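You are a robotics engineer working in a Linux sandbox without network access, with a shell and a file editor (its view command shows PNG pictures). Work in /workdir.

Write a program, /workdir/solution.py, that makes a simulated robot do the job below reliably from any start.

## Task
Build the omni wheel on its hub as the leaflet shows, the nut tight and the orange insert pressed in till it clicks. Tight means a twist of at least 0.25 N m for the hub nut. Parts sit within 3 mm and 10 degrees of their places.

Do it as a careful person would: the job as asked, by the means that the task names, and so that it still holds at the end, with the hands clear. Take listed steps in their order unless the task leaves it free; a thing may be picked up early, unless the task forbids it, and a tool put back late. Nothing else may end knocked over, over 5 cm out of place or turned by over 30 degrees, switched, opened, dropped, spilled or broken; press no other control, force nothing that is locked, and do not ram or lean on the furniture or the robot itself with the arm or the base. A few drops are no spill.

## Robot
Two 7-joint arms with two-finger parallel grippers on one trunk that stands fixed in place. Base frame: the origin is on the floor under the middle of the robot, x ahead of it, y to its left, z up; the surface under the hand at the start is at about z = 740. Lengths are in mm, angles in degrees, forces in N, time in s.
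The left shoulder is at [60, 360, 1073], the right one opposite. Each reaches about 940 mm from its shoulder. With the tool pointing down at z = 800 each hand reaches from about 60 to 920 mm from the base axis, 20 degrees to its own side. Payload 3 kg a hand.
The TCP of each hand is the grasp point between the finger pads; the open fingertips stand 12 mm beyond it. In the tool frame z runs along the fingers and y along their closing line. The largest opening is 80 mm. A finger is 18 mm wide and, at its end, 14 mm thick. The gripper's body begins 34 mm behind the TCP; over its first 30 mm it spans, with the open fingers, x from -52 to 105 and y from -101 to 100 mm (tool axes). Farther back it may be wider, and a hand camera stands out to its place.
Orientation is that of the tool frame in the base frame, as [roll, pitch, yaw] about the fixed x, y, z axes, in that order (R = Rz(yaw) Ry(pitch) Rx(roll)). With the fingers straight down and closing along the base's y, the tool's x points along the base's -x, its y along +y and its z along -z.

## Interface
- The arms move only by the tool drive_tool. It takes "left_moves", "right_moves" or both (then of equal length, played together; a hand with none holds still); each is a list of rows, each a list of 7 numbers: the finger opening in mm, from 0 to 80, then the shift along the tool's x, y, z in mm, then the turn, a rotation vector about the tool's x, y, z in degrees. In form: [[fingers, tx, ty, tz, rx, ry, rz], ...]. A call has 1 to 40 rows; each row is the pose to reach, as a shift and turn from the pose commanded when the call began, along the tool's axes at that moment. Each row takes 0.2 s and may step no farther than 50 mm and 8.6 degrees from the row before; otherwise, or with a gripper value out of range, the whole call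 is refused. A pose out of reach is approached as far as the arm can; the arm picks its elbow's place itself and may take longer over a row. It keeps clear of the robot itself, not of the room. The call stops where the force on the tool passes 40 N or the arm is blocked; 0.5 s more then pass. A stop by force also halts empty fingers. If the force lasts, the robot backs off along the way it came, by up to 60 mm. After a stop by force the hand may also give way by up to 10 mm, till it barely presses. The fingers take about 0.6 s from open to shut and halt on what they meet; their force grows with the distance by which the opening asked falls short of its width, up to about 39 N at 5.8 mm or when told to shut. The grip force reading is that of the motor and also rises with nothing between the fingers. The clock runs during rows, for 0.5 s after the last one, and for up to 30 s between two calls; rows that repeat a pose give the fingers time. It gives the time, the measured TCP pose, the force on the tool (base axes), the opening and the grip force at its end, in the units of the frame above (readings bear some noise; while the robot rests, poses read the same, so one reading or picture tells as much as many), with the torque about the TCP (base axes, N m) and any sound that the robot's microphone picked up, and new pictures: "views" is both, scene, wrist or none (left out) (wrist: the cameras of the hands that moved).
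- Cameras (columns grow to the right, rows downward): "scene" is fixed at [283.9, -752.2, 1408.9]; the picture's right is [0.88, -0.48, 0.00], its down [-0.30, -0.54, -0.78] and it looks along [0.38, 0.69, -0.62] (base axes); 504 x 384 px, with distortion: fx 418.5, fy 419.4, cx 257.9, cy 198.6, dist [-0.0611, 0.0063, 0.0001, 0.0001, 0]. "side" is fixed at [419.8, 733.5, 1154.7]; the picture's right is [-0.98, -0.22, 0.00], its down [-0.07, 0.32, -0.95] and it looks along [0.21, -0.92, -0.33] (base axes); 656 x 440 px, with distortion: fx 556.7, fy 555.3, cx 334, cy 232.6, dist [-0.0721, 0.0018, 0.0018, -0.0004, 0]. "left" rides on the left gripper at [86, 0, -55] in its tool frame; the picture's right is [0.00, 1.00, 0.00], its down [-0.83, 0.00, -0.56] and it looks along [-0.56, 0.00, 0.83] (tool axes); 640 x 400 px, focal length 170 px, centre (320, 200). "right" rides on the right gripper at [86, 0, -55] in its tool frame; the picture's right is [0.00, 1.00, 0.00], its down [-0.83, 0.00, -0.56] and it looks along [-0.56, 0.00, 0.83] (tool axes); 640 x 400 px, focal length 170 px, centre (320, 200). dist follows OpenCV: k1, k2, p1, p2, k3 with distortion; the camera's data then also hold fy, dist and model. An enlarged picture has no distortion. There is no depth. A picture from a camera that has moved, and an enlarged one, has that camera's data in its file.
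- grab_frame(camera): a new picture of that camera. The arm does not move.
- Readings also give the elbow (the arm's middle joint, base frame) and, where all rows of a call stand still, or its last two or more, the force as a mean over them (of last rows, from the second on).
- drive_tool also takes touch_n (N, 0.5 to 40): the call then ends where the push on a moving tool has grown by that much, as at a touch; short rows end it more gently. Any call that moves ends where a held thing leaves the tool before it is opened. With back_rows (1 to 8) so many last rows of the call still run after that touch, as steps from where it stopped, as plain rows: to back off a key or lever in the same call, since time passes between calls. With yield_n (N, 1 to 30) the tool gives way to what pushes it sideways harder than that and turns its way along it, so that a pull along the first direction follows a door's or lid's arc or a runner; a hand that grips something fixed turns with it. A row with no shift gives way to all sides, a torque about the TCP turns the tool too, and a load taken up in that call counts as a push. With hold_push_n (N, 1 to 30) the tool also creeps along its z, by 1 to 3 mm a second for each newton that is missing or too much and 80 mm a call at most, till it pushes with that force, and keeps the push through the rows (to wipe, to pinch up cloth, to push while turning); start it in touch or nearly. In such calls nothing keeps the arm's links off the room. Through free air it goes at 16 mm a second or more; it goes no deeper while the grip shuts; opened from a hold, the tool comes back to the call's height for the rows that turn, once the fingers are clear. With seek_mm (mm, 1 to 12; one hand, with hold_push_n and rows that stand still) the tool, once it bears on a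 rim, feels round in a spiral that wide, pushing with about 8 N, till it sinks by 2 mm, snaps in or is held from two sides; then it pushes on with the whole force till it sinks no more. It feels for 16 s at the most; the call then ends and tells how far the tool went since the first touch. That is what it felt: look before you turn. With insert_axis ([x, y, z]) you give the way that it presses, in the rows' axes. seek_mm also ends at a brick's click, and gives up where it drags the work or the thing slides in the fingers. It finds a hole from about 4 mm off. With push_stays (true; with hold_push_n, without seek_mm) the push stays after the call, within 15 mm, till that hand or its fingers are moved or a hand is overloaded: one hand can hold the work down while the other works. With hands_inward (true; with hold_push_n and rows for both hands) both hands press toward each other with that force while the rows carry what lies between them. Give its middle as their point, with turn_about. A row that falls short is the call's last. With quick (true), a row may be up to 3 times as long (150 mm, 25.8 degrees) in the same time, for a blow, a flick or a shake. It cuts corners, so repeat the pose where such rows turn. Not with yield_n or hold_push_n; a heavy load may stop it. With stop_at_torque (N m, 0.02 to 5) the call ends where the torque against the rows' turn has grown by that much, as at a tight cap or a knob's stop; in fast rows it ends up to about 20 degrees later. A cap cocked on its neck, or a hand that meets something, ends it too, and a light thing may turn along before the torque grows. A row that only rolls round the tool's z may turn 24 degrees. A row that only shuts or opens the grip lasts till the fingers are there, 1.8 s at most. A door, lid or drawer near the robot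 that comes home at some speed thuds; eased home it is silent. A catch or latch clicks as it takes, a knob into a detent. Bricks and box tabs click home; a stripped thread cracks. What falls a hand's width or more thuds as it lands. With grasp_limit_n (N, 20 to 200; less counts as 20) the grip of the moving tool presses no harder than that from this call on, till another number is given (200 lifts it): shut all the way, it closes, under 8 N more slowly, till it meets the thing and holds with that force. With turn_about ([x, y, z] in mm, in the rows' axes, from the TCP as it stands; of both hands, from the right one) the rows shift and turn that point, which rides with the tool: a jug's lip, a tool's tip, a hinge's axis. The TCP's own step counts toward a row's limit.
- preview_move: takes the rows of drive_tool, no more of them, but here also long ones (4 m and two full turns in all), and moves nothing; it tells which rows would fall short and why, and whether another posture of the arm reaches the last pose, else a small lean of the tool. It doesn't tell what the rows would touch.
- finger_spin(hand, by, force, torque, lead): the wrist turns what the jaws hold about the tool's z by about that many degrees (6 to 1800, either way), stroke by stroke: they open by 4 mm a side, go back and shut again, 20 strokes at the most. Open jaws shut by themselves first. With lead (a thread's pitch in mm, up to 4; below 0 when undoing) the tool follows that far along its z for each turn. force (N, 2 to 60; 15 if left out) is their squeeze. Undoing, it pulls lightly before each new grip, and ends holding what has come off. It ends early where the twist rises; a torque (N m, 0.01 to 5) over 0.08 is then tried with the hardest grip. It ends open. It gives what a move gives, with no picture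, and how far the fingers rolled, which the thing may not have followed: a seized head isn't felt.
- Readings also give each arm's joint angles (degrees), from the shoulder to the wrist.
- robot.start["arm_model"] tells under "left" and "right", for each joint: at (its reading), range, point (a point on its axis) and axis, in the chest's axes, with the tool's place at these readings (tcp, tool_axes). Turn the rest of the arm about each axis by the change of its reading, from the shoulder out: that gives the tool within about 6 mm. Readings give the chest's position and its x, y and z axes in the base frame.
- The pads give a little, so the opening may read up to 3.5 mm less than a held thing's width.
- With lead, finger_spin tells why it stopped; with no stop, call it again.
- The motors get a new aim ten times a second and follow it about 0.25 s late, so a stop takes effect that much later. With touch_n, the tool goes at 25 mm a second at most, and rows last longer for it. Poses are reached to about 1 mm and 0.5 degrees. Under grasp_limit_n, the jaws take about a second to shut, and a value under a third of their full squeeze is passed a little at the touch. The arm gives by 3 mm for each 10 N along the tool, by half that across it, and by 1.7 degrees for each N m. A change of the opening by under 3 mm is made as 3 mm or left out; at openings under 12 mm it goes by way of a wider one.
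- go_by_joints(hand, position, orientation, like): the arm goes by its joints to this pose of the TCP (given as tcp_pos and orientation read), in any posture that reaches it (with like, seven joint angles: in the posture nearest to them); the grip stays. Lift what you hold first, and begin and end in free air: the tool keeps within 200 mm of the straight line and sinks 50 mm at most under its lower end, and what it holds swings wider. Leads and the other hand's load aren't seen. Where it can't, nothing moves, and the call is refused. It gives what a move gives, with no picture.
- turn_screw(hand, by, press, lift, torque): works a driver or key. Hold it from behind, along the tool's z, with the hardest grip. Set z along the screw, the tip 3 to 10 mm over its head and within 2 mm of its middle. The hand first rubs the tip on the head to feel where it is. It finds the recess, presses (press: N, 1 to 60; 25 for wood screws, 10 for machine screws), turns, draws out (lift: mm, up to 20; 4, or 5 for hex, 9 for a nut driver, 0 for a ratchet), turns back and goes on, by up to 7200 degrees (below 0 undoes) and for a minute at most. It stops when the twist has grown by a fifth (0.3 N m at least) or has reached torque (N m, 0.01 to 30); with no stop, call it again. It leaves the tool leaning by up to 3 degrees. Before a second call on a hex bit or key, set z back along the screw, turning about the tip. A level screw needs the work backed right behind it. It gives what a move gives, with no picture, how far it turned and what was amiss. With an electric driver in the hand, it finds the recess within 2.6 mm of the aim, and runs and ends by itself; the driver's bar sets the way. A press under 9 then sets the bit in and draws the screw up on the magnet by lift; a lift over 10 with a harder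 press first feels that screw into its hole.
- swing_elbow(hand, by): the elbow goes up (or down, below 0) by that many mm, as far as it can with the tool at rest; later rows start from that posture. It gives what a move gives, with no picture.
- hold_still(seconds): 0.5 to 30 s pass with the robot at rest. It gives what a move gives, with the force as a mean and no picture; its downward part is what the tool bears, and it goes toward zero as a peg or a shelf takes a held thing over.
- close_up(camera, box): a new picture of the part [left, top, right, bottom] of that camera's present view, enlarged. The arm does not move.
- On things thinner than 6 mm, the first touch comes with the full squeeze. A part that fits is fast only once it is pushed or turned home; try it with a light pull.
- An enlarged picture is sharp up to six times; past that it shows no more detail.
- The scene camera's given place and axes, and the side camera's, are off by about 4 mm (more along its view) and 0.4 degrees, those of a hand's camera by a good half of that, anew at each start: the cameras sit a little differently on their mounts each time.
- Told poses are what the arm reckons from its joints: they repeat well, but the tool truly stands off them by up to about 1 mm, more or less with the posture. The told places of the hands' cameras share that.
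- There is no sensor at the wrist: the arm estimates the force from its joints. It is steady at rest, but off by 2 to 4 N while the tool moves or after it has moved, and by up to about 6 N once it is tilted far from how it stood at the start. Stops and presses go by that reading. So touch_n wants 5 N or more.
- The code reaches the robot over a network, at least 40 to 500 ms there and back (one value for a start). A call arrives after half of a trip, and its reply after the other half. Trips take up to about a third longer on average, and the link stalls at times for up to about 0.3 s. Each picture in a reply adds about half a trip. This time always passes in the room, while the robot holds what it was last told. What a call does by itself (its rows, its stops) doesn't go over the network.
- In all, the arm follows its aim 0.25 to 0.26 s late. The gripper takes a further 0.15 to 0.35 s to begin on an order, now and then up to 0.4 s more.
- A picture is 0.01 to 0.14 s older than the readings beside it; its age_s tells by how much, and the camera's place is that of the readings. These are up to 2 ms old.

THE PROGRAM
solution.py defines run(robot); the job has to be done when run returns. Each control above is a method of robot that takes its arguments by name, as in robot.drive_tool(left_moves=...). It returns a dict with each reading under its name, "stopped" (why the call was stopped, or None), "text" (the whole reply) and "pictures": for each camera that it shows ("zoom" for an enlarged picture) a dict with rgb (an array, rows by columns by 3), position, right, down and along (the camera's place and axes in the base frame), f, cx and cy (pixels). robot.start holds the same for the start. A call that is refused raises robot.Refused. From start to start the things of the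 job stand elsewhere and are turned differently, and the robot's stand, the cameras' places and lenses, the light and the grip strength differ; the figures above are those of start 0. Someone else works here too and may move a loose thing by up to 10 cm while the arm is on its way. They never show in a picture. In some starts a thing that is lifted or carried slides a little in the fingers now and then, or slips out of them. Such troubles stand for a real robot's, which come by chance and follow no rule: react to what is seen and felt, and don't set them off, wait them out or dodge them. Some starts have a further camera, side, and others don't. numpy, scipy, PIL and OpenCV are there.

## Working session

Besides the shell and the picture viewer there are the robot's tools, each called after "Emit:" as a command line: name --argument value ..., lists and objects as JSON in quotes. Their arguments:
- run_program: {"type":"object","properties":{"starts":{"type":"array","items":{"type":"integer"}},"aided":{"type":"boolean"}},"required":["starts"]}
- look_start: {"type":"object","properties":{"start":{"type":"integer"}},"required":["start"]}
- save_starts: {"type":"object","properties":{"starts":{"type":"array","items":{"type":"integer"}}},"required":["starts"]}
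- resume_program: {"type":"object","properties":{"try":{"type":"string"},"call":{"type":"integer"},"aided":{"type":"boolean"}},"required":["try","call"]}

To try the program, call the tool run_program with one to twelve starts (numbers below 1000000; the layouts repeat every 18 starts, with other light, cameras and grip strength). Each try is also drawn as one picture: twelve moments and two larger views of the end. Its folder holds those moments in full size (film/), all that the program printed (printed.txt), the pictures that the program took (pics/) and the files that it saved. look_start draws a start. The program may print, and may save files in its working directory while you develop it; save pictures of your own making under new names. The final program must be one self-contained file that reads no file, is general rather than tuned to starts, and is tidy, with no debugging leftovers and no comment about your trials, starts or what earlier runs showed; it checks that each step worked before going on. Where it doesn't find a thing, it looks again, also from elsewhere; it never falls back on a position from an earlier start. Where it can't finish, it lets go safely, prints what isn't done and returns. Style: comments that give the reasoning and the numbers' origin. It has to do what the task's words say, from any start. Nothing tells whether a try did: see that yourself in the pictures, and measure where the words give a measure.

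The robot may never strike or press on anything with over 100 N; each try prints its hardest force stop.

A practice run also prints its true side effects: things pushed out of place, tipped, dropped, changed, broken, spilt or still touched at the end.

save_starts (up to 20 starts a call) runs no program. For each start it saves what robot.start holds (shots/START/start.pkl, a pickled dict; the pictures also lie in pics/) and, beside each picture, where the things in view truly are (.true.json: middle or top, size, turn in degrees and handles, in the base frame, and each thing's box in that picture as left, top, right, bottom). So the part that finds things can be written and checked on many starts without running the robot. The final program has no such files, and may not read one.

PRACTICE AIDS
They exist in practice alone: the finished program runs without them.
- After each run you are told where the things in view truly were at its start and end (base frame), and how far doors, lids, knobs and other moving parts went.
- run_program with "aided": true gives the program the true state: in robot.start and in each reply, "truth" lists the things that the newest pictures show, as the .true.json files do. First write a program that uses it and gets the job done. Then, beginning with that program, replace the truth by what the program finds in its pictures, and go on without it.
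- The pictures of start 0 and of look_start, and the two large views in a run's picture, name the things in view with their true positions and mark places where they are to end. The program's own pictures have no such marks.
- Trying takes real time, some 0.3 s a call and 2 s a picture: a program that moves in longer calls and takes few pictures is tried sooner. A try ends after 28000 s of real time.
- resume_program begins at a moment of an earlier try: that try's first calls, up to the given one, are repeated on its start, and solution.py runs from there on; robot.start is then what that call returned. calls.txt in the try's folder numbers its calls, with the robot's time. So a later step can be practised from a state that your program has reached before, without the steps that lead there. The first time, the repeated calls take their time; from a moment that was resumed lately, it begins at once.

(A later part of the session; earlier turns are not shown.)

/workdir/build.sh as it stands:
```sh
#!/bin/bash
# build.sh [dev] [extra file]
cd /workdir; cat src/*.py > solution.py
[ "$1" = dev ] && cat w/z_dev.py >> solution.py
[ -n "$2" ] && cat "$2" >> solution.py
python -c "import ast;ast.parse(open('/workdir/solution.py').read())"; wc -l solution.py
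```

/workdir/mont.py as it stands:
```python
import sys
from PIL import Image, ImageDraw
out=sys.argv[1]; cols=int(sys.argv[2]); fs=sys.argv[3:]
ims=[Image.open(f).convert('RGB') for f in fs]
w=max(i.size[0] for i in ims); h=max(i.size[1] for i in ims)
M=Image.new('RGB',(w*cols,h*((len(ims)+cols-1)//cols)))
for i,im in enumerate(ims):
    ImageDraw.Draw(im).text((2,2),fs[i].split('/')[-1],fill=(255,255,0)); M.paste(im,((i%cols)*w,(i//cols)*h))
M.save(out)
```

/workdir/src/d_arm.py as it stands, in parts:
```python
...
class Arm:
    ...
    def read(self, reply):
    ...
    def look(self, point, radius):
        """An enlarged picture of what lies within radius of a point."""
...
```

```bash
cd /workdir; ls runs/019_start1; cat runs/019_start1/printed.txt; sed -n 225,270p runs/019_start1/log.txt | cut -c1-220; grep -E "^4(4|5)[0-9] " runs/019_start1/joints.txt; tail -40 runs/019_start1/calls.txt | head -5; grep -n finger_spin runs/019_start1/calls.txt
```

```text
calls.txt
film
film.png
fits.pkl
joints.txt
log.txt
pics
printed.txt
solution.py
Looking again, since the fingers closed to 34.4 mm on the roller
Looking again, since the fingers closed to 34.0 mm on the roller
Looking again, since the nut does not get tight
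Looking again, since no loose nut is in sight
Looking again, since no loose nut is in sight
Not in the wheel: 1 x nut, 1 x insert
calls 503 time 1267.0
[ 434  803.2]    fit nut 0.56 [688.56   9.17 830.93] h29.7 t0.1 d[-0.89 -0.85 -0.06][-0.63 -0.16 -0.  ]
[ 434  803.2]    fit nut 0.56 [688.53   9.17 830.95] h29.7 t0.1 d[-8.89 -0.81  1.54][-0.63 11.84 -0.04]
[ 434  803.2]    fit nut 0.56 [688.43   9.13 831.04] h29.7 t0.1 d[-6.03 -0.82  0.04][-0.71 -0.1   0.  ]
[ 434  803.2]    fit nut 0.55 [688.28   9.09 831.16] h29.8 t0.3 d[-2.97 -0.79 -0.84][ -0.95 -11.99   0.1 ]
[ 434  803.2]    fit nut 0.55 [688.62   9.21 830.88] h29.8 t0.1 d[-7.78 -0.79  6.35][-0.64 11.8   0.04]
[ 434  803.2]    fit nut 0.55 [688.54   9.18 830.94] h29.7 t0.1 d[-5.91 -0.8   4.94][-0.66 -0.16 -0.01]
[ 434  803.2]    fit nut 0.55 [688.5    9.16 830.99] h29.6 t0.1 d[-3.76 -0.8   3.93][ -0.74 -12.11  -0.08]
[ 434  803.2]    fit nut 0.56 [688.46   9.14 831.01] h29.7 t0.1 d[-4.06 -0.82  0.58][-0.68 11.88  0.03]
[ 434  803.2]    fit nut 0.56 [688.42   9.12 831.05] h29.7 t0.1 d[-1.03 -0.82  0.05][-0.7  -0.09  0.01]
[ 434  803.2]    fit nut 0.55 [688.36   9.11 831.1 ] h29.8 t0.3 d[ 2.01 -0.81  0.17][ -0.89 -12.03   0.06]
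[ 434  803.2]    fit nut 0.55 [688.7    9.24 830.82] h29.7 t0.1 d[-2.82 -0.82  5.24][-0.65 11.78 -0.06]
[ 434  803.2]    fit nut 0.55 [688.58   9.19 830.91] h29.7 t0.1 d[-0.87 -0.81  4.92][-0.66 -0.17 -0.  ]
[ 434  803.2]    fit nut 0.40 [686.45   9.94 829.1 ] h29.5 t10.7 d[0.17 0.87 2.82][ 5.32 -3.21 -0.03]
[ 434  803.2]    fit nut 0.56 [688.43   9.12 831.04] h29.7 t0.1 d[ 0.8  -0.84 -0.41][-0.66 11.89 -0.01]
[ 434  803.2]    fit nut 0.56 [688.42   9.12 831.05] h29.7 t0.1 d[ 3.97 -0.83  0.06][-0.71 -0.09 -0.  ]
[ 434  803.2]    fit nut 0.56 [688.43   9.12 831.04] h29.6 t0.1 d[ 6.98 -0.84  1.17][ -0.7  -12.09  -0.07]
[ 434  803.2]    fit nut 0.26 [685.02   6.74 830.63] h29.6 t17.0 d[-2.3  -1.18  4.94][-0.17 -5.06  0.01]
[ 434  803.2]    fit nut 0.21 [678.91   6.41 830.15] h29.5 t8.5 d[-5.64  1.55  4.12][ 7.25 -3.44  0.07]
[ 434  803.2]    fit nut 0.43 [686.9   10.01 828.64] h29.6 t10.3 d[5.57 0.7  3.51][ 4.45 -3.09 -0.01]
[ 434  803.2]    held [ 1.22 -0.83 14.86] [ 0.28 -0.01 -0.11]
[ 438  808.6]    aligned [ 0.01 -0.31 -0.42][-0.32  0.19 -0.37]
[ 438  808.6]    from [690.9  10.8 839.7]
[ 439  811.0]    ! drive_tool stopped in row 8 (right hand): the force on the tool changed by as much as was asked; the commanded pose now lies on the row's line, as far along as the tool got None [-0.8, 0.3, -1.6] [1.0,
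[ 439  811.0]    lowered by 12.4 f6: [690.4  10.6 833. ]
[ 445  817.7]    aligned [-0.42 -0.14 -0.16][ 0.1  0.5 -0. ]
[ 446  870.9]    spin 720.0 6
[ 447  910.8]    ! finger_spin the twist at the wrist rose to the torque asked for None [-0.6, -0.6, -0.4] [-0.3, 0.9, -0.2]
[ 447  910.8]    spin 403.0 5
[ 448  972.4]    spin 720.0 5
[ 449 1035.8]    spin 720.0 5
[ 450 1099.2]    spin 720.0 5
[ 451 1161.7]    spin 720.0 5
[ 451 1161.7] TROUBLE the nut does not get tight
[ 477 1205.1]    find roller [([756, 375, 759], 0.53), ([767, 428, 755], 0.45), ([814, 430, 760], 0.45)]
[ 477 1205.1]    find nut []
[ 477 1205.1]    find insert [([524, -186, 740], 0.95)]
[ 477 1205.1] survey 1 leaflet 882.8181622280011
[ 477 1205.1] TROUBLE no loose nut is in sight
[ 502 1256.2]    find roller [([793, 440, 745], 0.45)]
[ 502 1256.2]    find nut []
[ 502 1256.2]    find insert [([524, -186, 740], 0.88)]
[ 502 1256.2] survey 1 leaflet 882.8181622280011
[ 502 1256.2] TROUBLE no loose nut is in sight
440 drive_tool 812.7 ([690.4, 10.6, 832.9], [179.6, -0.3, -150.1], [19.9, 50.3, 13.9, 79.2, -13.0, 52.3, 7.0], 58.0, 0.1, [0.9, 0.6, 1.4])
441 drive_tool 813.7 ([690.7, 9.7, 834.3], [179.8, 0.2, -150.1], [19.9, 49.8, 13.8, 80.0, -13.1, 51.5, 7.2], 58.0, 0.0, [0.1, 1.4, -0.3])
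442 drive_tool 814.7 ([690.3, 10.2, 834.1], [-179.8, 0.0, -150.1], [20.2, 49.9, 13.5, 79.8, -13.4, 51.8, 7.5], 58.0, 0.0, [-0.2, -0.2, -2.0])
443 drive_tool 815.7 ([689.9, 10.3, 833.6], [-179.8, 0.0, -150.1], [20.2, 49.9, 13.5, 79.9, -13.4, 51.8, 7.5], 58.0, 0.0, [-0.2, -0.3, -1.7])
444 drive_tool 816.7 ([689.9, 9.1, 834.0], [179.7, 0.2, -150.0], [19.8, 49.7, 13.8, 80.2, -13.1, 51.4, 7.1], 58.0, 0.1, [0.7, 0.2, -0.8])
445 drive_tool 817.7 ([690.5, 9.9, 834.2], [-179.9, -0.5, -150.1], [20.2, 50.2, 13.6, 79.2, -13.2, 52.6, 7.3], 58.0, 0.0, [-0.2, 0.4, -0.6])
446 finger_spin 870.9 ([690.4, 9.9, 830.8], [179.3, -0.6, -150.6], [22.9, 50.1, 9.7, 79.1, -8.5, 52.1, 5.1], 71.2, 0.2, [0.3, 0.7, 0.7])
447 finger_spin 910.8 ([690.0, 10.1, 830.3], [179.5, -1.0, 165.8], [29.3, 49.5, 1.2, 79.6, 0.3, 51.3, 44.1], 71.8, 0.0, [-0.3, 0.9, -0.2])
448 finger_spin 972.4 ([690.4, 10.0, 830.7], [179.0, -1.4, 167.0], [29.3, 49.5, 1.0, 79.5, 1.2, 51.4, 42.3], 71.0, 0.0, [-0.1, 0.1, 0.3])
449 finger_spin 1035.8 ([689.4, 9.6, 829.8], [179.2, -1.1, 168.3], [29.5, 49.3, 0.8, 79.9, 1.0, 51.0, 41.2], 71.0, 0.2, [-0.4, 0.5, 1.4])
450 finger_spin 1099.2 ([690.0, 10.4, 830.9], [179.0, -1.3, 169.4], [29.3, 49.4, 1.1, 79.6, 1.0, 51.3, 40.1], 70.6, 0.0, [1.1, -0.7, 1.0])
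451 finger_spin 1161.7 ([690.5, 9.6, 831.1], [178.3, -1.9, 170.5], [28.6, 49.5, 1.8, 79.5, 1.5, 51.5, 38.3], 70.8, 0.0, [-1.3, 0.9, -1.3])
452 drive_tool 1163.3 ([690.4, 8.4, 847.2], [178.3, -1.9, 170.5], [28.5, 47.8, 1.8, 79.9, 1.5, 52.7, 38.3], 57.8, 0.0, [0.1, -0.6, -1.8])
453 drive_tool 1167.0 ([427.7, -154.0, 970.6], [-179.9, -0.3, 179.7], [26.5, -12.8, 2.8, 149.2, 1.1, 43.9, 28.7], 57.8, 0.0, [2.9, -0.1, -1.1])
455 drive_tool 1170.1 ([597.5, -154.3, 970.7], [-179.9, 0.0, -179.8], [21.7, 11.4, -0.8, 119.5, 0.1, 49.2, 20.6], 57.8, 0.0, [-0.6, 0.9, -0.8])
457 drive_tool 1173.2 ([767.1, -154.9, 970.9], [-179.9, 0.0, -179.8], [17.4, 39.6, -1.7, 75.2, 1.1, 65.2, 15.4], 57.8, 0.1, [0.1, 0.4, -1.6])
459 drive_tool 1176.7 ([767.3, -384.8, 969.3], [180.0, 0.1, 179.9], [1.9, 33.8, -5.0, 85.4, 3.1, 60.9, -3.6], 57.8, 0.0, [1.4, 0.9, -0.4])
464 1183.0 s close_up
465 1185.6 s drive_tool
466 1189.2 s drive_tool
467 1189.5 s close_up
468 1192.3 s drive_tool
446:446 870.9 s finger_spin
447:447 910.8 s finger_spin
448:448 972.4 s finger_spin
449:449 1035.8 s finger_spin
450:450 1099.2 s finger_spin
451:451 1161.7 s finger_spin
```

```bash
cd /workdir; grep -E "^3(7|8)[0-9] " runs/019_start2/joints.txt; tail -45 runs/019_start2/log.txt | cut -c1-220; ls runs/019_start2
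```

```text
370 drive_tool 675.8 ([689.6, -39.9, 832.7], [179.9, -0.1, -150.3], [26.1, 44.6, 1.1, 88.2, -0.9, 47.3, -2.3], 46.8, 41.7, [1.7, -0.5, -0.9])
371 drive_tool 677.4 ([689.6, -39.9, 832.6], [179.9, -0.1, -150.3], [26.1, 44.6, 1.1, 88.2, -0.9, 47.3, -2.3], 57.7, 0.1, [1.8, -0.2, -0.8])
372 drive_tool 678.4 ([689.6, -39.9, 832.7], [179.9, -0.1, -150.3], [26.1, 44.6, 1.1, 88.2, -0.9, 47.3, -2.3], 57.7, 0.1, [1.8, -0.4, -0.9])
373 drive_tool 679.4 ([690.5, -40.4, 834.4], [-179.8, 0.4, -150.3], [26.2, 44.3, 0.9, 88.6, -1.1, 46.7, -2.1], 57.7, 0.2, [1.2, 0.1, -0.9])
374 drive_tool 680.4 ([687.8, -40.3, 832.3], [179.7, -0.2, -150.3], [26.0, 44.5, 1.2, 88.5, -0.8, 47.3, -2.4], 57.7, 0.1, [1.4, -0.9, -1.5])
375 drive_tool 681.4 ([690.1, -40.6, 833.5], [-179.7, -0.2, -150.3], [26.2, 44.6, 0.8, 88.0, -1.2, 47.6, -2.1], 57.7, 0.1, [1.5, -0.1, -1.8])
376 drive_tool 682.4 ([690.0, -40.4, 833.8], [-179.8, 0.4, -150.3], [26.2, 44.4, 0.9, 88.6, -1.1, 46.7, -2.1], 57.7, 0.0, [1.3, 0.1, -2.4])
377 drive_tool 683.4 ([689.3, -39.7, 832.2], [179.7, -0.3, -150.3], [26.0, 44.8, 1.2, 87.9, -0.8, 47.6, -2.4], 57.7, 0.0, [2.0, -0.3, -1.9])
378 drive_tool 684.5 ([688.8, -40.3, 833.8], [-179.8, 0.3, -150.3], [26.2, 44.2, 0.9, 89.0, -1.1, 46.5, -2.0], 57.7, 0.1, [1.8, -0.6, -2.1])
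379 drive_tool 685.5 ([689.9, -40.4, 832.5], [179.7, -0.3, -150.3], [25.9, 44.8, 1.2, 87.9, -0.8, 47.6, -2.5], 57.7, 0.2, [2.1, -0.6, -1.3])
380 finger_spin 742.9 ([690.4, -39.8, 831.0], [179.2, -0.2, -151.0], [21.6, 45.2, 6.3, 87.7, -5.0, 47.7, 0.4], 71.4, 0.0, [0.7, -1.4, -1.5])
381 finger_spin 785.4 ([690.3, -40.2, 829.9], [178.4, 0.3, -134.8], [17.7, 45.7, 10.8, 87.7, -8.3, 47.6, -14.3], 71.0, 0.1, [1.4, -0.9, -1.0])
382 finger_spin 800.7 ([690.2, -40.1, 829.8], [178.7, -0.3, -162.9], [22.2, 45.1, 5.4, 88.0, -3.5, 47.1, 11.3], 71.0, 0.2, [1.6, -0.6, -1.0])
383 drive_tool 802.0 ([689.9, -40.0, 874.8], [178.7, -0.2, -162.9], [22.0, 40.7, 5.7, 88.4, -3.1, 51.1, 11.2], 71.0, 0.0, [1.3, -0.7, -1.8])
386 drive_tool 806.5 ([690.2, -38.8, 870.3], [-180.0, -0.1, -149.8], [21.0, 41.5, 7.4, 88.0, -6.3, 51.1, 0.3], 80.0, 0.0, [1.2, -1.0, -1.2])
389 drive_tool 811.5 ([537.0, 124.9, 814.7], [-179.9, 0.1, -120.4], [33.0, 43.4, 14.1, 95.4, -14.3, 42.9, -5.6], 37.4, 0.0, [2.4, -0.6, -1.0])
[ 331  612.2]    fit top plate 0.85 [ 748.76 -185.31  739.8 ] h57.3 t0.1 d[ 0.24  0.08 -0.46][0.09 0.06 0.  ]
[ 333  615.7]    aligned [0.   0.36 1.2 ][0.1  0.1  0.13]
[ 335  620.1]    got w50.7 held [-0.49  0.   22.6 ]
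[ 337  623.3]    fit top plate 0.78 [689.51 -38.34 832.12] h89.6 t0.3 d[ 0.03  0.48 -0.18][0.16 0.17 0.17]
[ 337  623.3]    held [-0.75  0.4  22.78] [ 0.09  0.04 30.1 ]
[ 344  631.0]    aligned [ 0.34  0.02 -0.57][ 0.17 -0.14 -0.18]
[ 344  631.0]    from [690.6 -41.  847.8]
[ 345  635.7]    ! drive_tool stopped in row 19 (right hand): the force on the tool changed by as much as was asked; the commanded pose now lies on the row's line, as far along as the tool got None [0.3, -1.5, 0.0] [0.0,
[ 345  635.7]    lowered by 30.6 f6: [690.9 -40.8 825.6]
[ 349  639.7]    aligned [0.01 0.18 0.  ][ 0.17 -0.24 -0.18]
[ 349  639.7]    from [690.3 -40.8 827.6]
[ 350  642.2]    lowered by 10.4 f6: [690.3 -40.4 817.6]
[ 354  647.2]    fit top plate 0.82 [689.26 -39.75 795.05] h29.9 t0.1 d[-0.12  0.64 -0.4 ][ 0.03  0.09 -0.01]
[ 357  653.3]    fit top plate 0.87 [689.61 -40.13 795.05] h30.0 t0.0 d[-0.84 -0.59 -0.09][-0.02  0.02  0.08]
[ 358  653.3]    fit hub 0.98 [689.46 -40.25 773.49] h30.0 t0.0 d[-0.19 -0.04  0.43][-0. -0.  0.]
[ 358  653.3] PICK nut right c0.1 w48 o60 [ 413.14 -150.22  739.4 ] h-0.0 t0.0 -> [690.04 -39.19 813.15] lean [ 0. -0.] [ 0. -0.] yaw 15 30
[ 360  658.4]    fit nut 0.76 [ 412.43 -151.09  740.86] h-0.0 t0.2 d[-0.71 -0.87  1.46][ 0.04 -0.2  -0.  ]
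[ 362  661.6]    aligned [ 0.07 -0.51 -0.74][-0.1  0.  -0. ]
[ 364  665.6]    got w46.8 held [-0.13  0.   14.14]
[ 366  669.6]    fit nut 0.70 [690.55 -39.75 830.69] h29.8 t0.2 d[-0.5  -0.2  -1.26][ 0.14 -0.01  0.  ]
[ 366  669.6]    held [ 0.37 -0.2  15.41] [-0.04 -0.01  0.  ]
[ 369  673.2]    aligned [0.2  0.21 0.26][-0.14  0.09  0.11]
[ 369  673.2]    from [689.4 -39.8 839.2]
[ 370  675.8]    ! drive_tool stopped in row 9 (right hand): the force on the tool changed by as much as was asked; the commanded pose now lies on the row's line, as far along as the tool got None [0.8, -0.1, 1.2] [1.7, 
[ 370  675.8]    lowered by 11.7 f6: [689.6 -39.9 832.7]
[ 379  685.5]    aligned [-0.31 -0.35  0.69][-0.3  0.3  0. ]
[ 380  742.9]    spin 720.0 6
[ 381  785.4]    ! finger_spin the twist at the wrist rose to the torque asked for None [0.8, -1.3, 2.2] [1.4, -0.9, -1.0]
[ 381  785.4]    spin 387.0 5
[ 382  800.7]    ! finger_spin the twist at the wrist rose to the torque asked for None [1.2, -1.2, 0.3] [1.6, -0.6, -1.0]
[ 382  800.7]    spin 18.0 2
[ 384  802.0]    fit nut 0.59 [689.16 -40.45 813.37] h30.0 t0.9 d[-0.36 -0.02  0.31][ 0.08  0.93 -0.  ]
[ 387  806.5]    fit top plate 0.74 [689.66 -39.95 795.02] h26.6 t0.1 d[-0.71 -0.46 -0.12][ 0.02  0.11 -3.41]
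[ 388  806.5]    fit hub 1.00 [689.5  -40.12 773.63] h26.6 t0.0 d[-0.26 -0.08  0.61][ 0. -0.  0.]
[ 388  806.5] PICK insert right c0.0 w25 o37 [537.04 125.23 739.85] h-0.3 t0.0 -> [690.04 -39.19 815.15] lean [ 0. -0.] [ 0. -0.] yaw 60 30
[ 390  811.5]    fit insert 0.83 [536.21 125.56 739.05] h-1.0 t0.8 d[-0.83  0.32 -0.8 ][ 0.81 -0.09 -0.74]
[ 393  815.9]    aligned [0.74 0.15 0.15][ 0.1  -0.1  -0.14]
[ 395  820.0]    got w23.8 held [-0.25  0.   23.05]
[ 397  823.6]    fit insert 0.97 [690.76 -38.89 833.06] h29.5 t0.6 d[0.25 0.04 0.31][-0.1  -0.87 -0.66]
[ 397  823.6]    held [-0.5   0.04 22.74] [ 0.3  -0.67  0.5 ]
[ 401  828.3]    aligned [ 0.03  0.09 -0.23][ 0.2  -0.07 -0.12]
[ 401  828.3]    from [689.3 -40.3 847. ]
[ 402  832.1]    ! drive_tool stopped in row 15 (right hand): the force on the tool changed by as much as was asked; the commanded pose now lies on the row's line, as far along as the tool got snap [-0.6, -1.5, 0.5] [0.6
[ 402  832.1]    lowered by 21.2 f22: [690.4 -39.6 836.9]
[ 405  835.8]    fit insert 0.78 [690.13 -39.66 814.82] h26.9 t0.7 d[ 0.77  0.13 -0.2 ][ 0.14 -0.7   0.3 ]
calls.txt
film
film.png
fits.pkl
joints.txt
log.txt
pics
printed.txt
solution.py
```

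View /workdir/runs/019_start1/film.png

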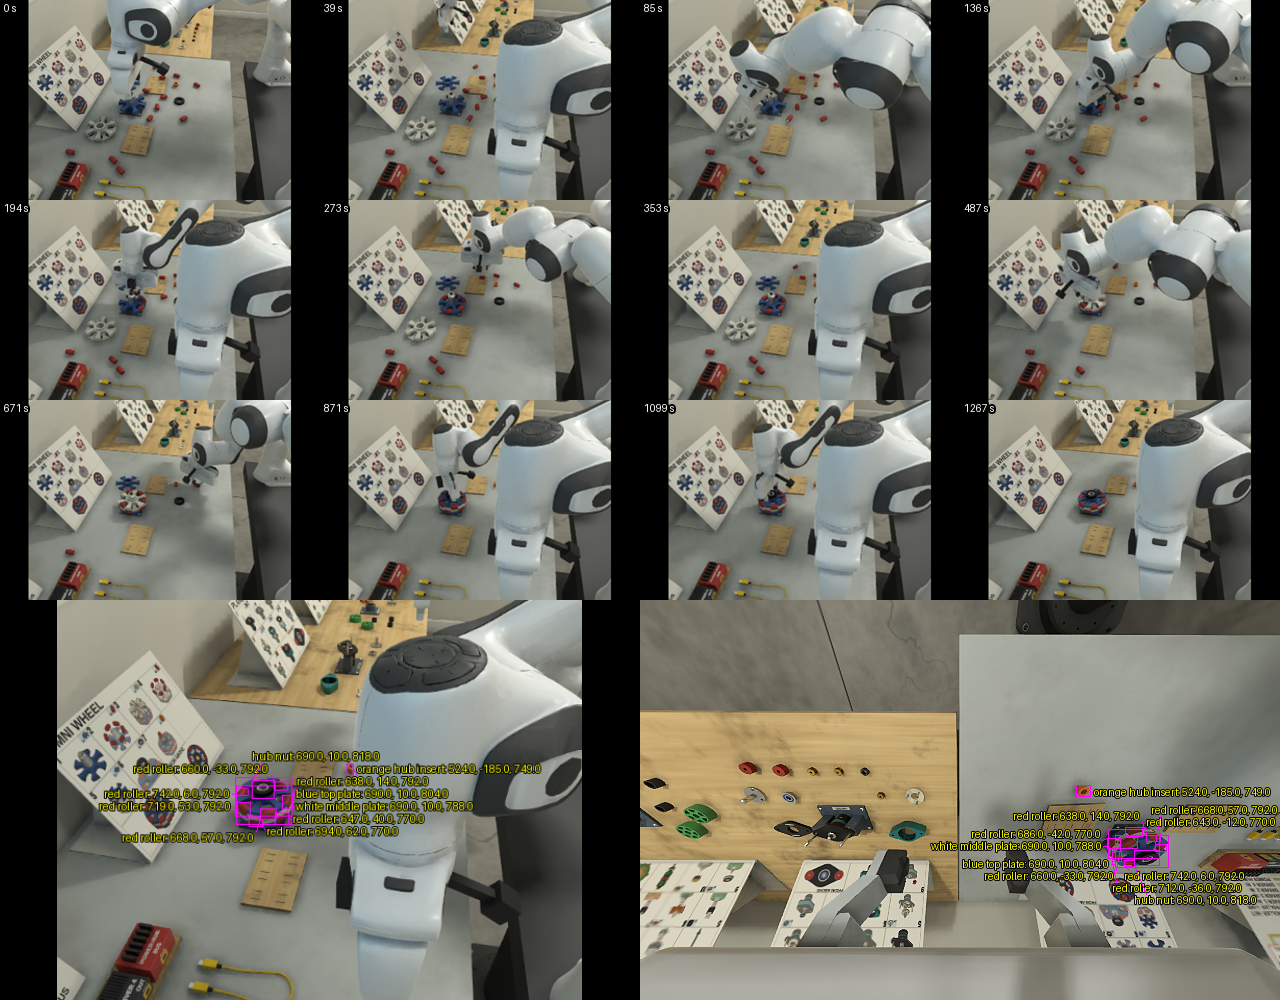

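```bash
cd /workdir; ls runs/019_start1/film runs/019_start1/pics | tail -50; cat shots/1/*/*.true.json 2>/dev/null | head -50; ls shots/1 shots/1/pics
```

```text
483_zoom.json
483_zoom.png
508_zoom.json
508_zoom.png
510_zoom.json
510_zoom.png
512_zoom.json
512_zoom.png
514_zoom.json
514_zoom.png
516_zoom.json
516_zoom.png
518_zoom.json
518_zoom.png
521_zoom.json
521_zoom.png
523_zoom.json
523_zoom.png
525_zoom.json
525_zoom.png
527_zoom.json
527_zoom.png
529_zoom.json
529_zoom.png
531_zoom.json
531_zoom.png
533_zoom.json
533_zoom.png
535_zoom.json
535_zoom.png
538_zoom.json
538_zoom.png
540_zoom.json
540_zoom.png
542_zoom.json
542_zoom.png
544_zoom.json
544_zoom.png
547_zoom.json
547_zoom.png
549_zoom.json
549_zoom.png
551_zoom.json
551_zoom.png
553_zoom.json
553_zoom.png
555_zoom.json
555_zoom.png
557_zoom.json
557_zoom.png
{"time_s": 0.0, "things": [{"name": "white middle plate", "centre": [779.0, 166.0, 755.0], "size": [121.0, 121.0, 31.0], "yaw": -20.0, "tilt": 0, "foot_top_z": [740.0, 771.0], "box": [274, 186, 324, 230]}, {"name": "blue top plate", "centre": [767.0, -163.0, 749.0], "size": [121.0, 117.0, 18.0], "yaw": -167.0, "tilt": 0, "foot_top_z": [740.0, 758.0], "box": [137, 181, 195, 223]}, {"name": "red roller", "centre": [849.0, 297.0, 750.0], "size": [20.0, 40.0, 20.0], "yaw": 89.0, "tilt": 0, "foot_top_z": [740.0, 760.0], "box": [346, 224, 353, 236]}, {"name": "red roller", "centre": [599.0, 70.0, 750.0], "size": [20.0, 40.0, 20.0], "yaw": 163.0, "tilt": 0, "foot_top_z": [740.0, 760.0], "box": [232, 127, 254, 141]}, {"name": "red roller", "centre": [582.0, -5.0, 750.0], "size": [20.0, 40.0, 20.0], "yaw": 15.0, "tilt": 0, "foot_top_z": [740.0, 760.0], "box": [189, 117, 211, 131]}, {"name": "red roller", "centre": [458.0, 47.0, 750.0], "size": [20.0, 40.0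, 20.0], "yaw": -44.0, "tilt": 0, "foot_top_z": [740.0, 760.0], "box": [187, 14, 216, 46]}, {"name": "red roller", "centre": [680.0, 300.0, 750.0], "size": [20.0, 40.0, 20.0], "yaw": -121.0, "tilt": 115, "foot_top_z": [737.0, 764.0], "box": [352, 165, 366, 181]}, {"name": "red roller", "centre": [642.0, 336.0, 750.0], "size": [20.0, 40.0, 20.0], "yaw": 55.0, "tilt": 0, "foot_top_z": [740.0, 760.0], "box": [371, 147, 387, 164]}, {"name": "red roller", "centre": [566.0, -80.0, 750.0], "size": [20.0, 40.0, 20.0], "yaw": -59.0, "tilt": 0, "foot_top_z": [740.0, 760.0], "box": [142, 103, 167, 125]}, {"name": "red roller", "centre": [657.0, -101.0, 758.0], "size": [20.0, 40.0, 20.0], "yaw": -96.0, "tilt": 12, "foot_top_z": [745.0, 771.0], "box": [157, 154, 173, 173]}, {"name": "red roller", "centre": [600.0, -222.0, 758.0], "size": [20.0, 40.0, 20.0], "yaw": -87.0, "tilt": 6, "foot_top_z": [746.0, 770.0], "box": [71, 123, 98, 146]}, {"name": "red roller", "centre": [658.0, -327.0, 750.0], "size": [20.0, 40.0, 20.0], "yaw": 155.0, "tilt": 0, "foot_top_z": [740.0, 760.0], "box": [46, 156, 74, 169]}, {"name": "red roller", "centre": [422.0, -201.0, 750.0], "size": [20.0, 40.0, 20.0], "yaw": 58.0, "tilt": 0, "foot_top_z": [740.0, 760.0], "box": [0, 0, 18, 11]}, {"name": "red roller", "centre": [532.0, -264.0, 750.0], "size": [20.0, 40.0, 20.0], "yaw": 76.0, "tilt": 0, "foot_top_z": [740.0, 760.0], "box": [18, 77, 48, 105]}, {"name": "hub nut", "centre": [492.0, -68.0, 745.0], "size": [48.0, 48.0, 11.0], "yaw": -34.0, "tilt": 0, "foot_top_z": [740.0, 751.0], "box": [116, 39, 159, 80]}, {"name": "orange hub insert", "centre": [524.0, -185.0, 749.0], "size": [25.0, 25.0, 19.0], "yaw": 66.0, "tilt": 0, "foot_top_z": [740.0, 759.0], "box": [60, 76, 90, 95]}]}{"time_s": 0.0, "things": [{"name":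 "white middle plate", "centre": [779.0, 166.0, 755.0], "size": [121.0, 121.0, 31.0], "yaw": -20.0, "tilt": 0, "foot_top_z": [740.0, 771.0], "box": [411, 209, 457, 243]}, {"name": "blue top plate", "centre": [767.0, -163.0, 749.0], "size": [121.0, 117.0, 18.0], "yaw": -167.0, "tilt": 0, "foot_top_z": [740.0, 758.0], "box": [307, 205, 346, 237]}, {"name": "red roller", "centre": [849.0, 297.0, 750.0], "size": [20.0, 40.0, 20.0], "yaw": 89.0, "tilt": 0, "foot_top_z": [740.0, 760.0], "box": [459, 237, 469, 247]}, {"name": "red roller", "centre": [599.0, 70.0, 750.0], "size": [20.0, 40.0, 20.0], "yaw": 163.0, "tilt": 0, "foot_top_z": [740.0, 760.0], "box": [414, 168, 429, 178]}, {"name": "red roller", "centre": [582.0, -5.0, 750.0], "size": [20.0, 40.0, 20.0], "yaw": 15.0, "tilt": 0, "foot_top_z": [740.0, 760.0], "box": [384, 162, 402, 171]}, {"name": "red roller", "centre": [458.0, 47.0, 750.0], "size": [20.0, 40.0, 20.0], "yaw": -44.0, "tilt": 0, "foot_top_z": [740.0, 760.0], "box": [426, 101, 441, 119]}, {"name": "red roller", "centre": [680.0, 300.0, 750.0], "size": [20.0, 40.0, 20.0], "yaw": -121.0, "tilt": 115, "foot_top_z": [737.0, 764.0], "box": [487, 195, 503, 206]}, {"name": "red roller", "centre": [642.0, 336.0, 750.0], "size": [20.0, 40.0, 20.0], "yaw": 55.0, "tilt": 0, "foot_top_z": [740.0, 760.0], "box": [507, 182, 526, 194]}, {"name": "red roller", "centre": [566.0, -80.0, 750.0], "size": [20.0, 40.0, 20.0], "yaw": -59.0, "tilt": 0, "foot_top_z": [740.0, 760.0], "box": [357, 153, 369, 168]}, {"name": "red roller", "centre": [657.0, -101.0, 758.0], "size": [20.0, 40.0, 20.0], "yaw": -96.0, "tilt": 12, "foot_top_z": [745.0, 771.0], "box": [346, 187, 355, 201]}, {"name": "red roller", "centre": [600.0, -222.0, 758.0], "size": [20.0, 40.0, 20.0], "yaw": -87.0, "tilt":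 6, "foot_top_z": [746.0, 770.0], "box": [300, 167, 308, 182]}, {"name": "red roller", "centre": [658.0, -327.0, 750.0], "size": [20.0, 40.0, 20.0], "yaw": 155.0, "tilt": 0, "foot_top_z": [740.0, 760.0], "box": [259, 188, 274, 198]}, {"name": "red roller", "centre": [422.0, -201.0, 750.0], "size": [20.0, 40.0, 20.0], "yaw": 58.0, "tilt": 0, "foot_top_z": [740.0, 760.0], "box": [303, 76, 318, 98]}, {"name": "red roller", "centre": [532.0, -264.0, 750.0], "size": [20.0, 40.0, 20.0], "yaw": 76.0, "tilt": 0, "foot_top_z": [740.0, 760.0], "box": [280, 137, 289, 154]}, {"name": "hub nut", "centre": [492.0, -68.0, 745.0], "size": [48.0, 48.0, 11.0], "yaw": -34.0, "tilt": 0, "foot_top_z": [740.0, 751.0], "box": [362, 114, 385, 139]}, {"name": "orange hub insert", "centre": [524.0, -185.0, 749.0], "size": [25.0, 25.0, 19.0], "yaw": 66.0, "tilt": 0, "foot_top_z": [740.0, 759.0], "box": [313, 136, 325, 149]}]}{"time_s": 0.0, "things": [{"name": "white middle plate", "centre": [779.0, 166.0, 755.0], "size": [121.0, 121.0, 31.0], "yaw": -20.0, "tilt": 0, "foot_top_z": [740.0, 771.0], "box": [108, 223, 168, 272]}, {"name": "blue top plate", "centre": [767.0, -163.0, 749.0], "size": [121.0, 117.0, 18.0], "yaw": -167.0, "tilt": 0, "foot_top_z": [740.0, 758.0], "box": [196, 154, 213, 174]}, {"name": "red roller", "centre": [849.0, 297.0, 750.0], "size": [20.0, 40.0, 20.0], "yaw": 89.0, "tilt": 0, "foot_top_z": [740.0, 760.0], "box": [70, 286, 89, 298]}, {"name": "red roller", "centre": [599.0, 70.0, 750.0], "size": [20.0, 40.0, 20.0], "yaw": 163.0, "tilt": 0, "foot_top_z": [740.0, 760.0], "box": [226, 220, 239, 235]}, {"name": "red roller", "centre": [582.0, -5.0, 750.0], "size": [20.0, 40.0, 20.0], "yaw": 15.0, "tilt": 0, "foot_top_z": [740.0, 760.0], "box": [242, 199, 252, 212]}, {"name":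 "red roller", "centre": [458.0, 47.0, 750.0], "size": [20.0, 40.0, 20.0], "yaw": -44.0, "tilt": 0, "foot_top_z": [740.0, 760.0], "box": [290, 222, 305, 234]}, {"name": "red roller", "centre": [680.0, 300.0, 750.0], "size": [20.0, 40.0, 20.0], "yaw": -121.0, "tilt": 115, "foot_top_z": [737.0, 764.0], "box": [153, 299, 171, 315]}, {"name": "red roller", "centre": [642.0, 336.0, 750.0], "size": [20.0, 40.0, 20.0], "yaw": 55.0, "tilt": 0, "foot_top_z": [740.0, 760.0], "box": [168, 318, 185, 336]}, {"name": "red roller", "centre": [566.0, -80.0, 750.0], "size": [20.0, 40.0, 20.0], "yaw": -59.0, "tilt": 0, "foot_top_z": [740.0, 760.0], "box": [252, 181, 267, 191]}, {"name": "red roller", "centre": [657.0, -101.0, 758.0], "size": [20.0, 40.0, 20.0], "yaw": -96.0, "tilt": 12, "foot_top_z": [745.0, 771.0], "box": [218, 169, 233, 179]}, {"name": "red roller", "centre": [600.0, -222.0, 758.0], "size": [20.0, 40.0, 20.0], "yaw": -87.0, "tilt": 6, "foot_top_z": [746.0, 770.0], "box": [249, 145, 265, 152]}, {"name": "red roller", "centre": [658.0, -327.0, 750.0], "size": [20.0, 40.0, 20.0], "yaw": 155.0, "tilt": 0, "foot_top_z": [740.0, 760.0], "box": [238, 127, 247, 133]}, {"name": "red roller", "centre": [422.0, -201.0, 750.0], "size": [20.0, 40.0, 20.0], "yaw": 58.0, "tilt": 0, "foot_top_z": [740.0, 760.0], "box": [317, 157, 330, 169]}, {"name": "red roller", "centre": [532.0, -264.0, 750.0], "size": [20.0, 40.0, 20.0], "yaw": 76.0, "tilt": 0, "foot_top_z": [740.0, 760.0], "box": [278, 141, 291, 149]}, {"name": "hub nut", "centre": [492.0, -68.0, 745.0], "size": [48.0, 48.0, 11.0], "yaw": -34.0, "tilt": 0, "foot_top_z": [740.0, 751.0], "box": [279, 186, 300, 202]}, {"name": "orange hub insert", "centre": [524.0, -185.0, 749.0], "size": [25.0, 25.0, 19.0], "yaw": 66.0, "tilt": 0, "foot_top_z":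 [740.0, 759.0], "box": [278, 157, 288, 168]}]}{"time_s": 0.0, "things": [{"name": "white middle plate", "centre": [779.0, 166.0, 755.0], "size": [121.0, 121.0, 31.0], "yaw": -20.0, "tilt": 0, "foot_top_z": [740.0, 771.0], "box": [373, 233, 430, 257]}, {"name": "blue top plate", "centre": [767.0, -163.0, 749.0], "size": [121.0, 117.0, 18.0], "yaw": -167.0, "tilt": 0, "foot_top_z": [740.0, 758.0], "box": [464, 288, 540, 324]}, {"name": "red roller", "centre": [849.0, 297.0, 750.0], "size": [20.0, 40.0, 20.0], "yaw": 89.0, "tilt": 0, "foot_top_z": [740.0, 760.0], "box": [389, 222, 404, 231]}, {"name": "red roller", "centre": [599.0, 70.0, 750.0], "size": [20.0, 40.0, 20.0], "yaw": 163.0, "tilt": 0, "foot_top_z": [740.0, 760.0], "box": [340, 266, 352, 280]}, {"name": "red roller", "centre": [582.0, -5.0, 750.0], "size": [20.0, 40.0, 20.0], "yaw": 15.0, "tilt": 0, "foot_top_z": [740.0, 760.0], "box": [347, 281, 367, 295]}, {"name": "red roller", "centre": [458.0, 47.0, 750.0], "size": [20.0, 40.0, 20.0], "yaw": -44.0, "tilt": 0, "foot_top_z": [740.0, 760.0], "box": [272, 282, 287, 298]}, {"name": "red roller", "centre": [680.0, 300.0, 750.0], "size": [20.0, 40.0, 20.0], "yaw": -121.0, "tilt": 115, "foot_top_z": [737.0, 764.0], "box": [323, 231, 341, 240]}, {"name": "red roller", "centre": [642.0, 336.0, 750.0], "size": [20.0, 40.0, 20.0], "yaw": 55.0, "tilt": 0, "foot_top_z": [740.0, 760.0], "box": [301, 229, 318, 238]}, {"name": "red roller", "centre": [566.0, -80.0, 750.0], "size": [20.0, 40.0, 20.0], "yaw": -59.0, "tilt": 0, "foot_top_z": [740.0, 760.0], "box": [361, 298, 379, 313]}, {"name": "red roller", "centre": [657.0, -101.0, 758.0], "size": [20.0, 40.0, 20.0], "yaw": -96.0, "tilt": 12, "foot_top_z": [745.0, 771.0], "box": [413, 290, 436, 303]}, {"name": "red roller",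 "centre": [600.0, -222.0, 758.0], "size": [20.0, 40.0, 20.0], "yaw": -87.0, "tilt": 6, "foot_top_z": [746.0, 770.0], "box": [428, 324, 452, 340]}, {"name": "red roller", "centre": [658.0, -327.0, 750.0], "size": [20.0, 40.0, 20.0], "yaw": 155.0, "tilt": 0, "foot_top_z": [740.0, 760.0], "box": [513, 350, 532, 372]}, {"name": "red roller", "centre": [422.0, -201.0, 750.0], "size": [20.0, 40.0, 20.0], "yaw": 58.0, "tilt": 0, "foot_top_z": [740.0, 760.0], "box": [305, 350, 335, 366]}, {"name": "red roller", "centre": [532.0, -264.0, 750.0], "size": [20.0, 40.0, 20.0], "yaw": 76.0, "tilt": 0, "foot_top_z": [740.0, 760.0], "box": [401, 353, 430, 369]}, {"name": "hub nut", "centre": [492.0, -68.0, 745.0], "size": [48.0, 48.0, 11.0], "yaw": -34.0, "tilt": 0, "foot_top_z": [740.0, 751.0], "box": [310, 305, 340, 324]}, {"name": "orange hub insert", "centre": [524.0, -185.0, 749.0], "size": [25.0, 25.0, 19.0], "yaw": 66.0, "tilt": 0, "foot_top_z": [740.0, 759.0], "box": [372, 328, 389, 347]}]}shots/1:
pics
start.pkl

shots/1/pics:
000_left.json
000_left.png
000_left.true.json
000_right.json
000_right.png
000_right.true.json
000_scene.json
000_scene.png
000_scene.true.json
000_side.json
000_side.png
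000_side.true.json
```

```bash
cd /workdir; cat > w/x_nut.py <<'EOF'

def run(robot):
    np.set_printoptions(precision=3, suppress=True)
    arm = Arm(robot, "right")
    def show(tag, r):
        arm.read(r)
        print(tag, r.get("time"), r["right_tcp_pos"], r["right_orientation"], "T", r["right_torque"], "F", r["right_ft_force"], "w", r["right_gripper_width"], r["right_grip_force"], r.get("stopped"), r.get("heard"), r.get("fingers rolled"), r.get("strokes"))
    def shot():
        arm.look([690, 10, 815], 70)
    shot()
    r = robot.finger_spin(hand="right", by=720, force=20, torque=0.4, lead=1.5); show("spin", r); print(r["text"][:900])
    shot()
    # manual test
    arm.opening = 0.0
    show("shut", robot.drive_tool(right_moves=[[0,0,0,0,0,0,0]]*8))
    for k in range(8):
        show("turn", robot.drive_tool(right_moves=[[0,0,0,0,0,0,1.0],[0,0,0,0,0,0,2.0],[0,0,0,0,0,0,2.0],[0,0,0,0,0,0,2.0]], stop_at_torque=0.6))
    shot()
    show("open", robot.drive_tool(right_moves=[[60,0,0,0,0,0,0]]*6))
    shot()
EOF
./build.sh "" w/x_nut.py
```

```text
1546 solution.py
```

Emit:
resume_program --try "019_start1" --call 446

```text
start 1: the program ran to its end; ended at 949 s after 15 calls; force stops 0; side effects: none; picture: runs/020_start1/film.png
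truly, at the start (base frame, mm): white middle plate middle [779.0, 166.0, 755.0], turned -20.0 degrees; blue top plate middle [767.0, -163.0, 749.0], turned -167.0 degrees; red roller middle [849.0, 297.0, 750.0], turned 89.0 degrees; red roller middle [599.0, 70.0, 750.0], turned 163.0 degrees; red roller middle [582.0, -5.0, 750.0], turned 15.0 degrees; red roller middle [458.0, 47.0, 750.0], turned -44.0 degrees; red roller middle [680.0, 300.0, 750.0], turned -121.0 degrees; red roller middle [642.0, 336.0, 750.0], turned 55.0 degrees; red roller middle [566.0, -80.0, 750.0], turned -59.0 degrees; red roller middle [657.0, -101.0, 758.0], turned -96.0 degrees; red roller middle [600.0, -222.0, 758.0], turned -87.0 degrees; red roller middle [658.0, -327.0, 750.0], turned 155.0 degrees; red roller middle [422.0, -201.0, 750.0], turned 58.0 degrees; red roller middle [532.0, -264.0, 750.0], turned 76.0 degrees; hub nut middle [492.0, -68.0, 745.0], turned -34.0 degrees; orange hub insert middle [524.0, -185.0, 749.0], turned 66.0 degrees
truly, at the end (base frame, mm): white middle plate middle [690.0, 10.0, 788.0], turned -35.0 degrees; blue top plate middle [690.0, 10.0, 804.0], turned -155.0 degrees; red roller middle [742.0, 6.0, 792.0], turned -4.0 degrees; red roller middle [647.0, 40.0, 770.0], turned 145.0 degrees; red roller middle [643.0, -11.0, 770.0], turned 26.0 degrees; red roller middle [694.0, 62.0, 770.0], turned -95.0 degrees; red roller middle [719.0, 53.0, 792.0], turned -125.0 degrees; red roller middle [638.0, 15.0, 792.0], turned -5.0 degrees; red roller middle [733.0, -19.0, 770.0], turned -35.0 degrees; red roller middle [686.0, -42.0, 770.0], turned -95.0 degrees; red roller middle [737.0, 33.0, 770.0], turned -155.0 degrees; red roller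 middle [660.0, -32.0, 792.0], turned -125.0 degrees; red roller middle [668.0, 57.0, 792.0], turned 115.0 degrees; red roller middle [712.0, -36.0, 792.0], turned 115.0 degrees; hub nut middle [690.0, 10.0, 818.0], turned -39.0 degrees; orange hub insert middle [524.0, -185.0, 749.0], turned 66.0 degrees
spin 928.9 [690.4, 10.3, 830.5] [179.5, -0.4, -150.5] T [-0.29, 0.04, -0.03] F [-0.3, 1.7, -0.5] w 71.1 0.0 None None 720.0 6
time: 928.9
left_tcp_pos: [400.6, 480.6, 1050.6]
left_orientation: [-179.8, 0.1, 179.6]
left_ft_force: [0.0, 0.2, -1.4]
left_mean force: [0.07, 0.36, -1.34]
left_torque: [0.02, 0.18, -0.33]
left_gripper_width: 34.9
left_grip_force: 0.0
left_joint angles: [-19.1, -32.2, -0.5, 153.2, -0.1, 59.0, -19.9]
left_elbow: [-33.9, 328.0, 1383.9]
right_tcp_pos: [690.4, 10.3, 830.5]
right_orientation: [179.5, -0.4, -150.5]
right_ft_force: [-0.3, 1.7, -0.5]
right_mean force: [-0.4, 1.63, -0.58]
right_torque: [-0.29, 0.04, -0.03]
right_gripper_width: 71.1
right_grip_force: 0.0
right_joint angles: [24.2, 49.9, 8.1, 79.4, -7.3, 51.6, 4.6]
right_elbow: [324.0, -228.9, 1214.0]
chest position: [0.0, -0.0, 1073.1]
chest axes: [[1.0, 0.0, 0.0], [0.0, 1.0, 0.0], [0.0, 0.0, 1.0]]
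fingers rolled: 720.0
strokes: 6
shut 932.3 [690.4, 10.3, 830.6] [179.7, -0.4, -150.5] T [-0.36, 0.04, 0.0] F [-0.5, 1.9, -0.3] w 46.6 28.5 None None None None
turn 934.3 [690.5, 10.4, 830.7] [179.8, -0.3, -151.8] T [-0.22, -0.14, 0.16] F [-0.6, 1.8, -1.6] w 46.6 28.4 None None None None
turn 936.0 [690.8, 10.6, 830.4] [179.9, -0.7, -154.0] T [-0.19, 0.0, 0.29] F [0.1, 0.1, 1.6] w 46.5 28.4 None None None None
turn 937.6 [690.8, 10.6, 830.5] [179.8, -0.4, -155.9] T [0.03, 0.12, 0.31] F [3.3, -0.9, 1.8] w 46.5 28.3 None None None None
turn 939.2 [690.8, 10.6, 830.4] [179.9, -0.5, -158.2] T [-0.09, -0.06, 0.12] F [-0.4, -1.0, 1.6] w 46.4 28.5 None None None None
turn 940.8 [690.7, 10.5, 830.4] [179.9, -0.2, -160.0] T [-0.24, -0.17, 0.2] F [3.1, 1.0, -0.8] w 46.4 28.4 None None None None
turn 942.4 [690.6, 10.4, 830.4] [-180.0, -0.5, -161.9] T [-0.04, -0.1, 0.09] F [-1.6, -0.2, 0.0] w 46.6 29.0 None None None None
turn 944.1 [691.0, 10.5, 830.4] [179.8, -0.4, -163.8] T [-0.02, -0.01, 0.25] F [0.4, -0.2, 1.7] w 46.6 28.7 None None None None
turn 945.7 [690.4, 10.3, 830.4] [179.8, -0.7, -165.8] T [0.02, -0.05, 0.19] F [0.7, -0.8, 2.9] w 46.6 29.3 None None None None
open 948.5 [689.9, 10.6, 830.0] [179.8, -0.7, -166.4] T [0.11, -0.09, -0.03] F [-0.7, -0.6, -0.2] w 59.5 0.1 None None None None
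```

```bash
cd /workdir; ls runs/020_start1 runs/020_start1/pics; python mont.py w/m.png 2 $(ls runs/020_start1/pics/*zoom.png | tail -4)
```

```text
runs/020_start1:
calls.txt
film
film.png
pics
printed.txt
solution.py

runs/020_start1/pics:
498_zoom.json
498_zoom.png
501_zoom.json
501_zoom.png
511_zoom.json
511_zoom.png
513_zoom.json
513_zoom.png
```

View /workdir/w/m.png

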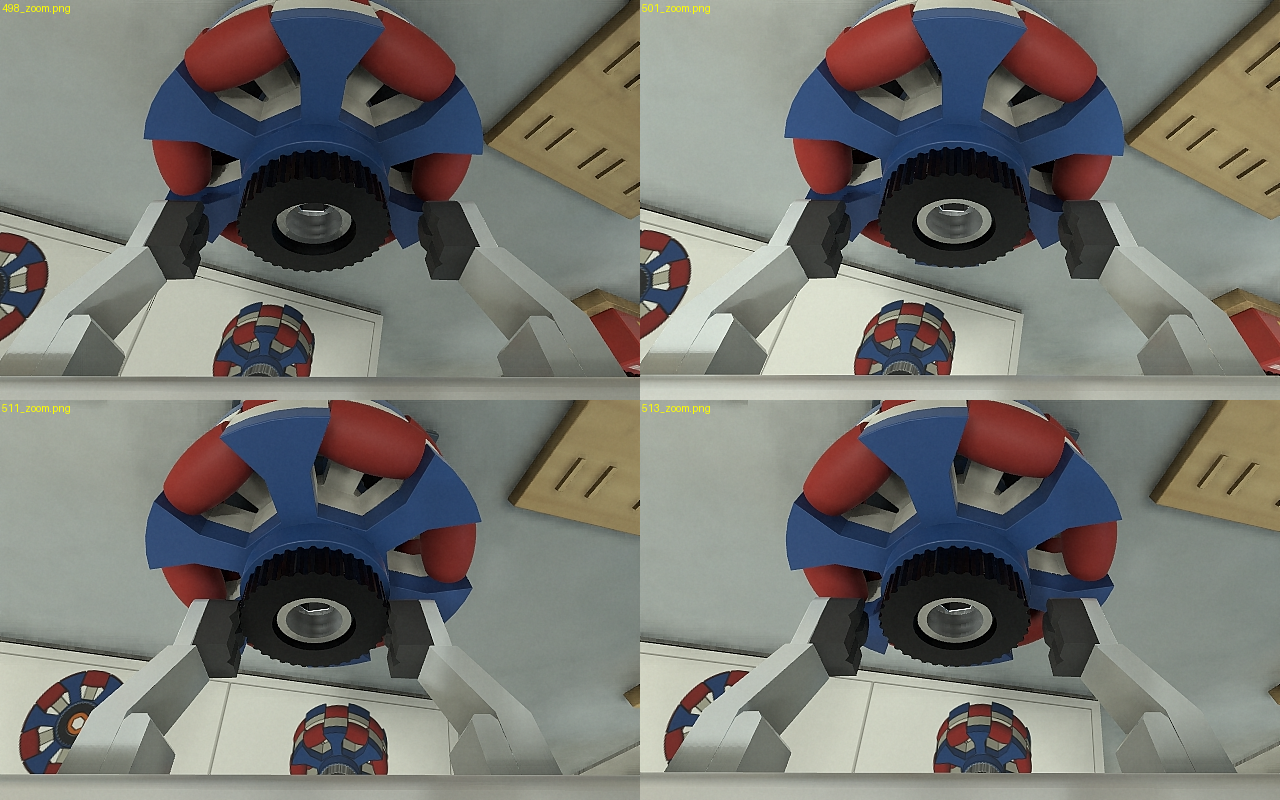

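```bash
cd /workdir; cat > w/x_nut.py <<'EOF'

def run(robot):
    def nut(r):
        t = r.get("truth") or []
        t = t.get("things", t) if isinstance(t, dict) else t
        return [(x["name"][:9], x["yaw"], x["centre"][2]) for x in t if x["name"] in ("hub nut", "blue top plate")]
    def show(tag, r):
        print(tag, r.get("time"), "z", r["right_tcp_pos"][2], "yaw", r["right_orientation"][2], "T", r["right_torque"], "w", r["right_gripper_width"], r["right_grip_force"], (r.get("stopped") or "")[:40], r.get("heard") or "", r.get("fingers rolled", ""), nut(r))
    def go(rows, **k):
        return robot.drive_tool(right_moves=rows, views="wrist", **k)
    show("start", go([[60,0,0,0,0,0,0]]))
    r = robot.finger_spin(hand="right", by=300, force=20, torque=0.4, lead=1.5); show("spin", r)
    show("back", go([[60,0,0,0,0,0,-20],[60,0,0,0,0,0,-40],[60,0,0,0,0,0,-60]]))
    show("shut", go([[0,0,0,0,0,0,0]]*8))
    for k in range(16):
        show("turn", go([[0,0,0,0,0,0,a] for a in (2.5,5,7.5,10,10,10)], stop_at_torque=0.8))
    show("open", go([[60,0,0,0,0,0,0]]*6))
EOF
./build.sh "" w/x_nut.py
```

```text
1543 solution.py
```

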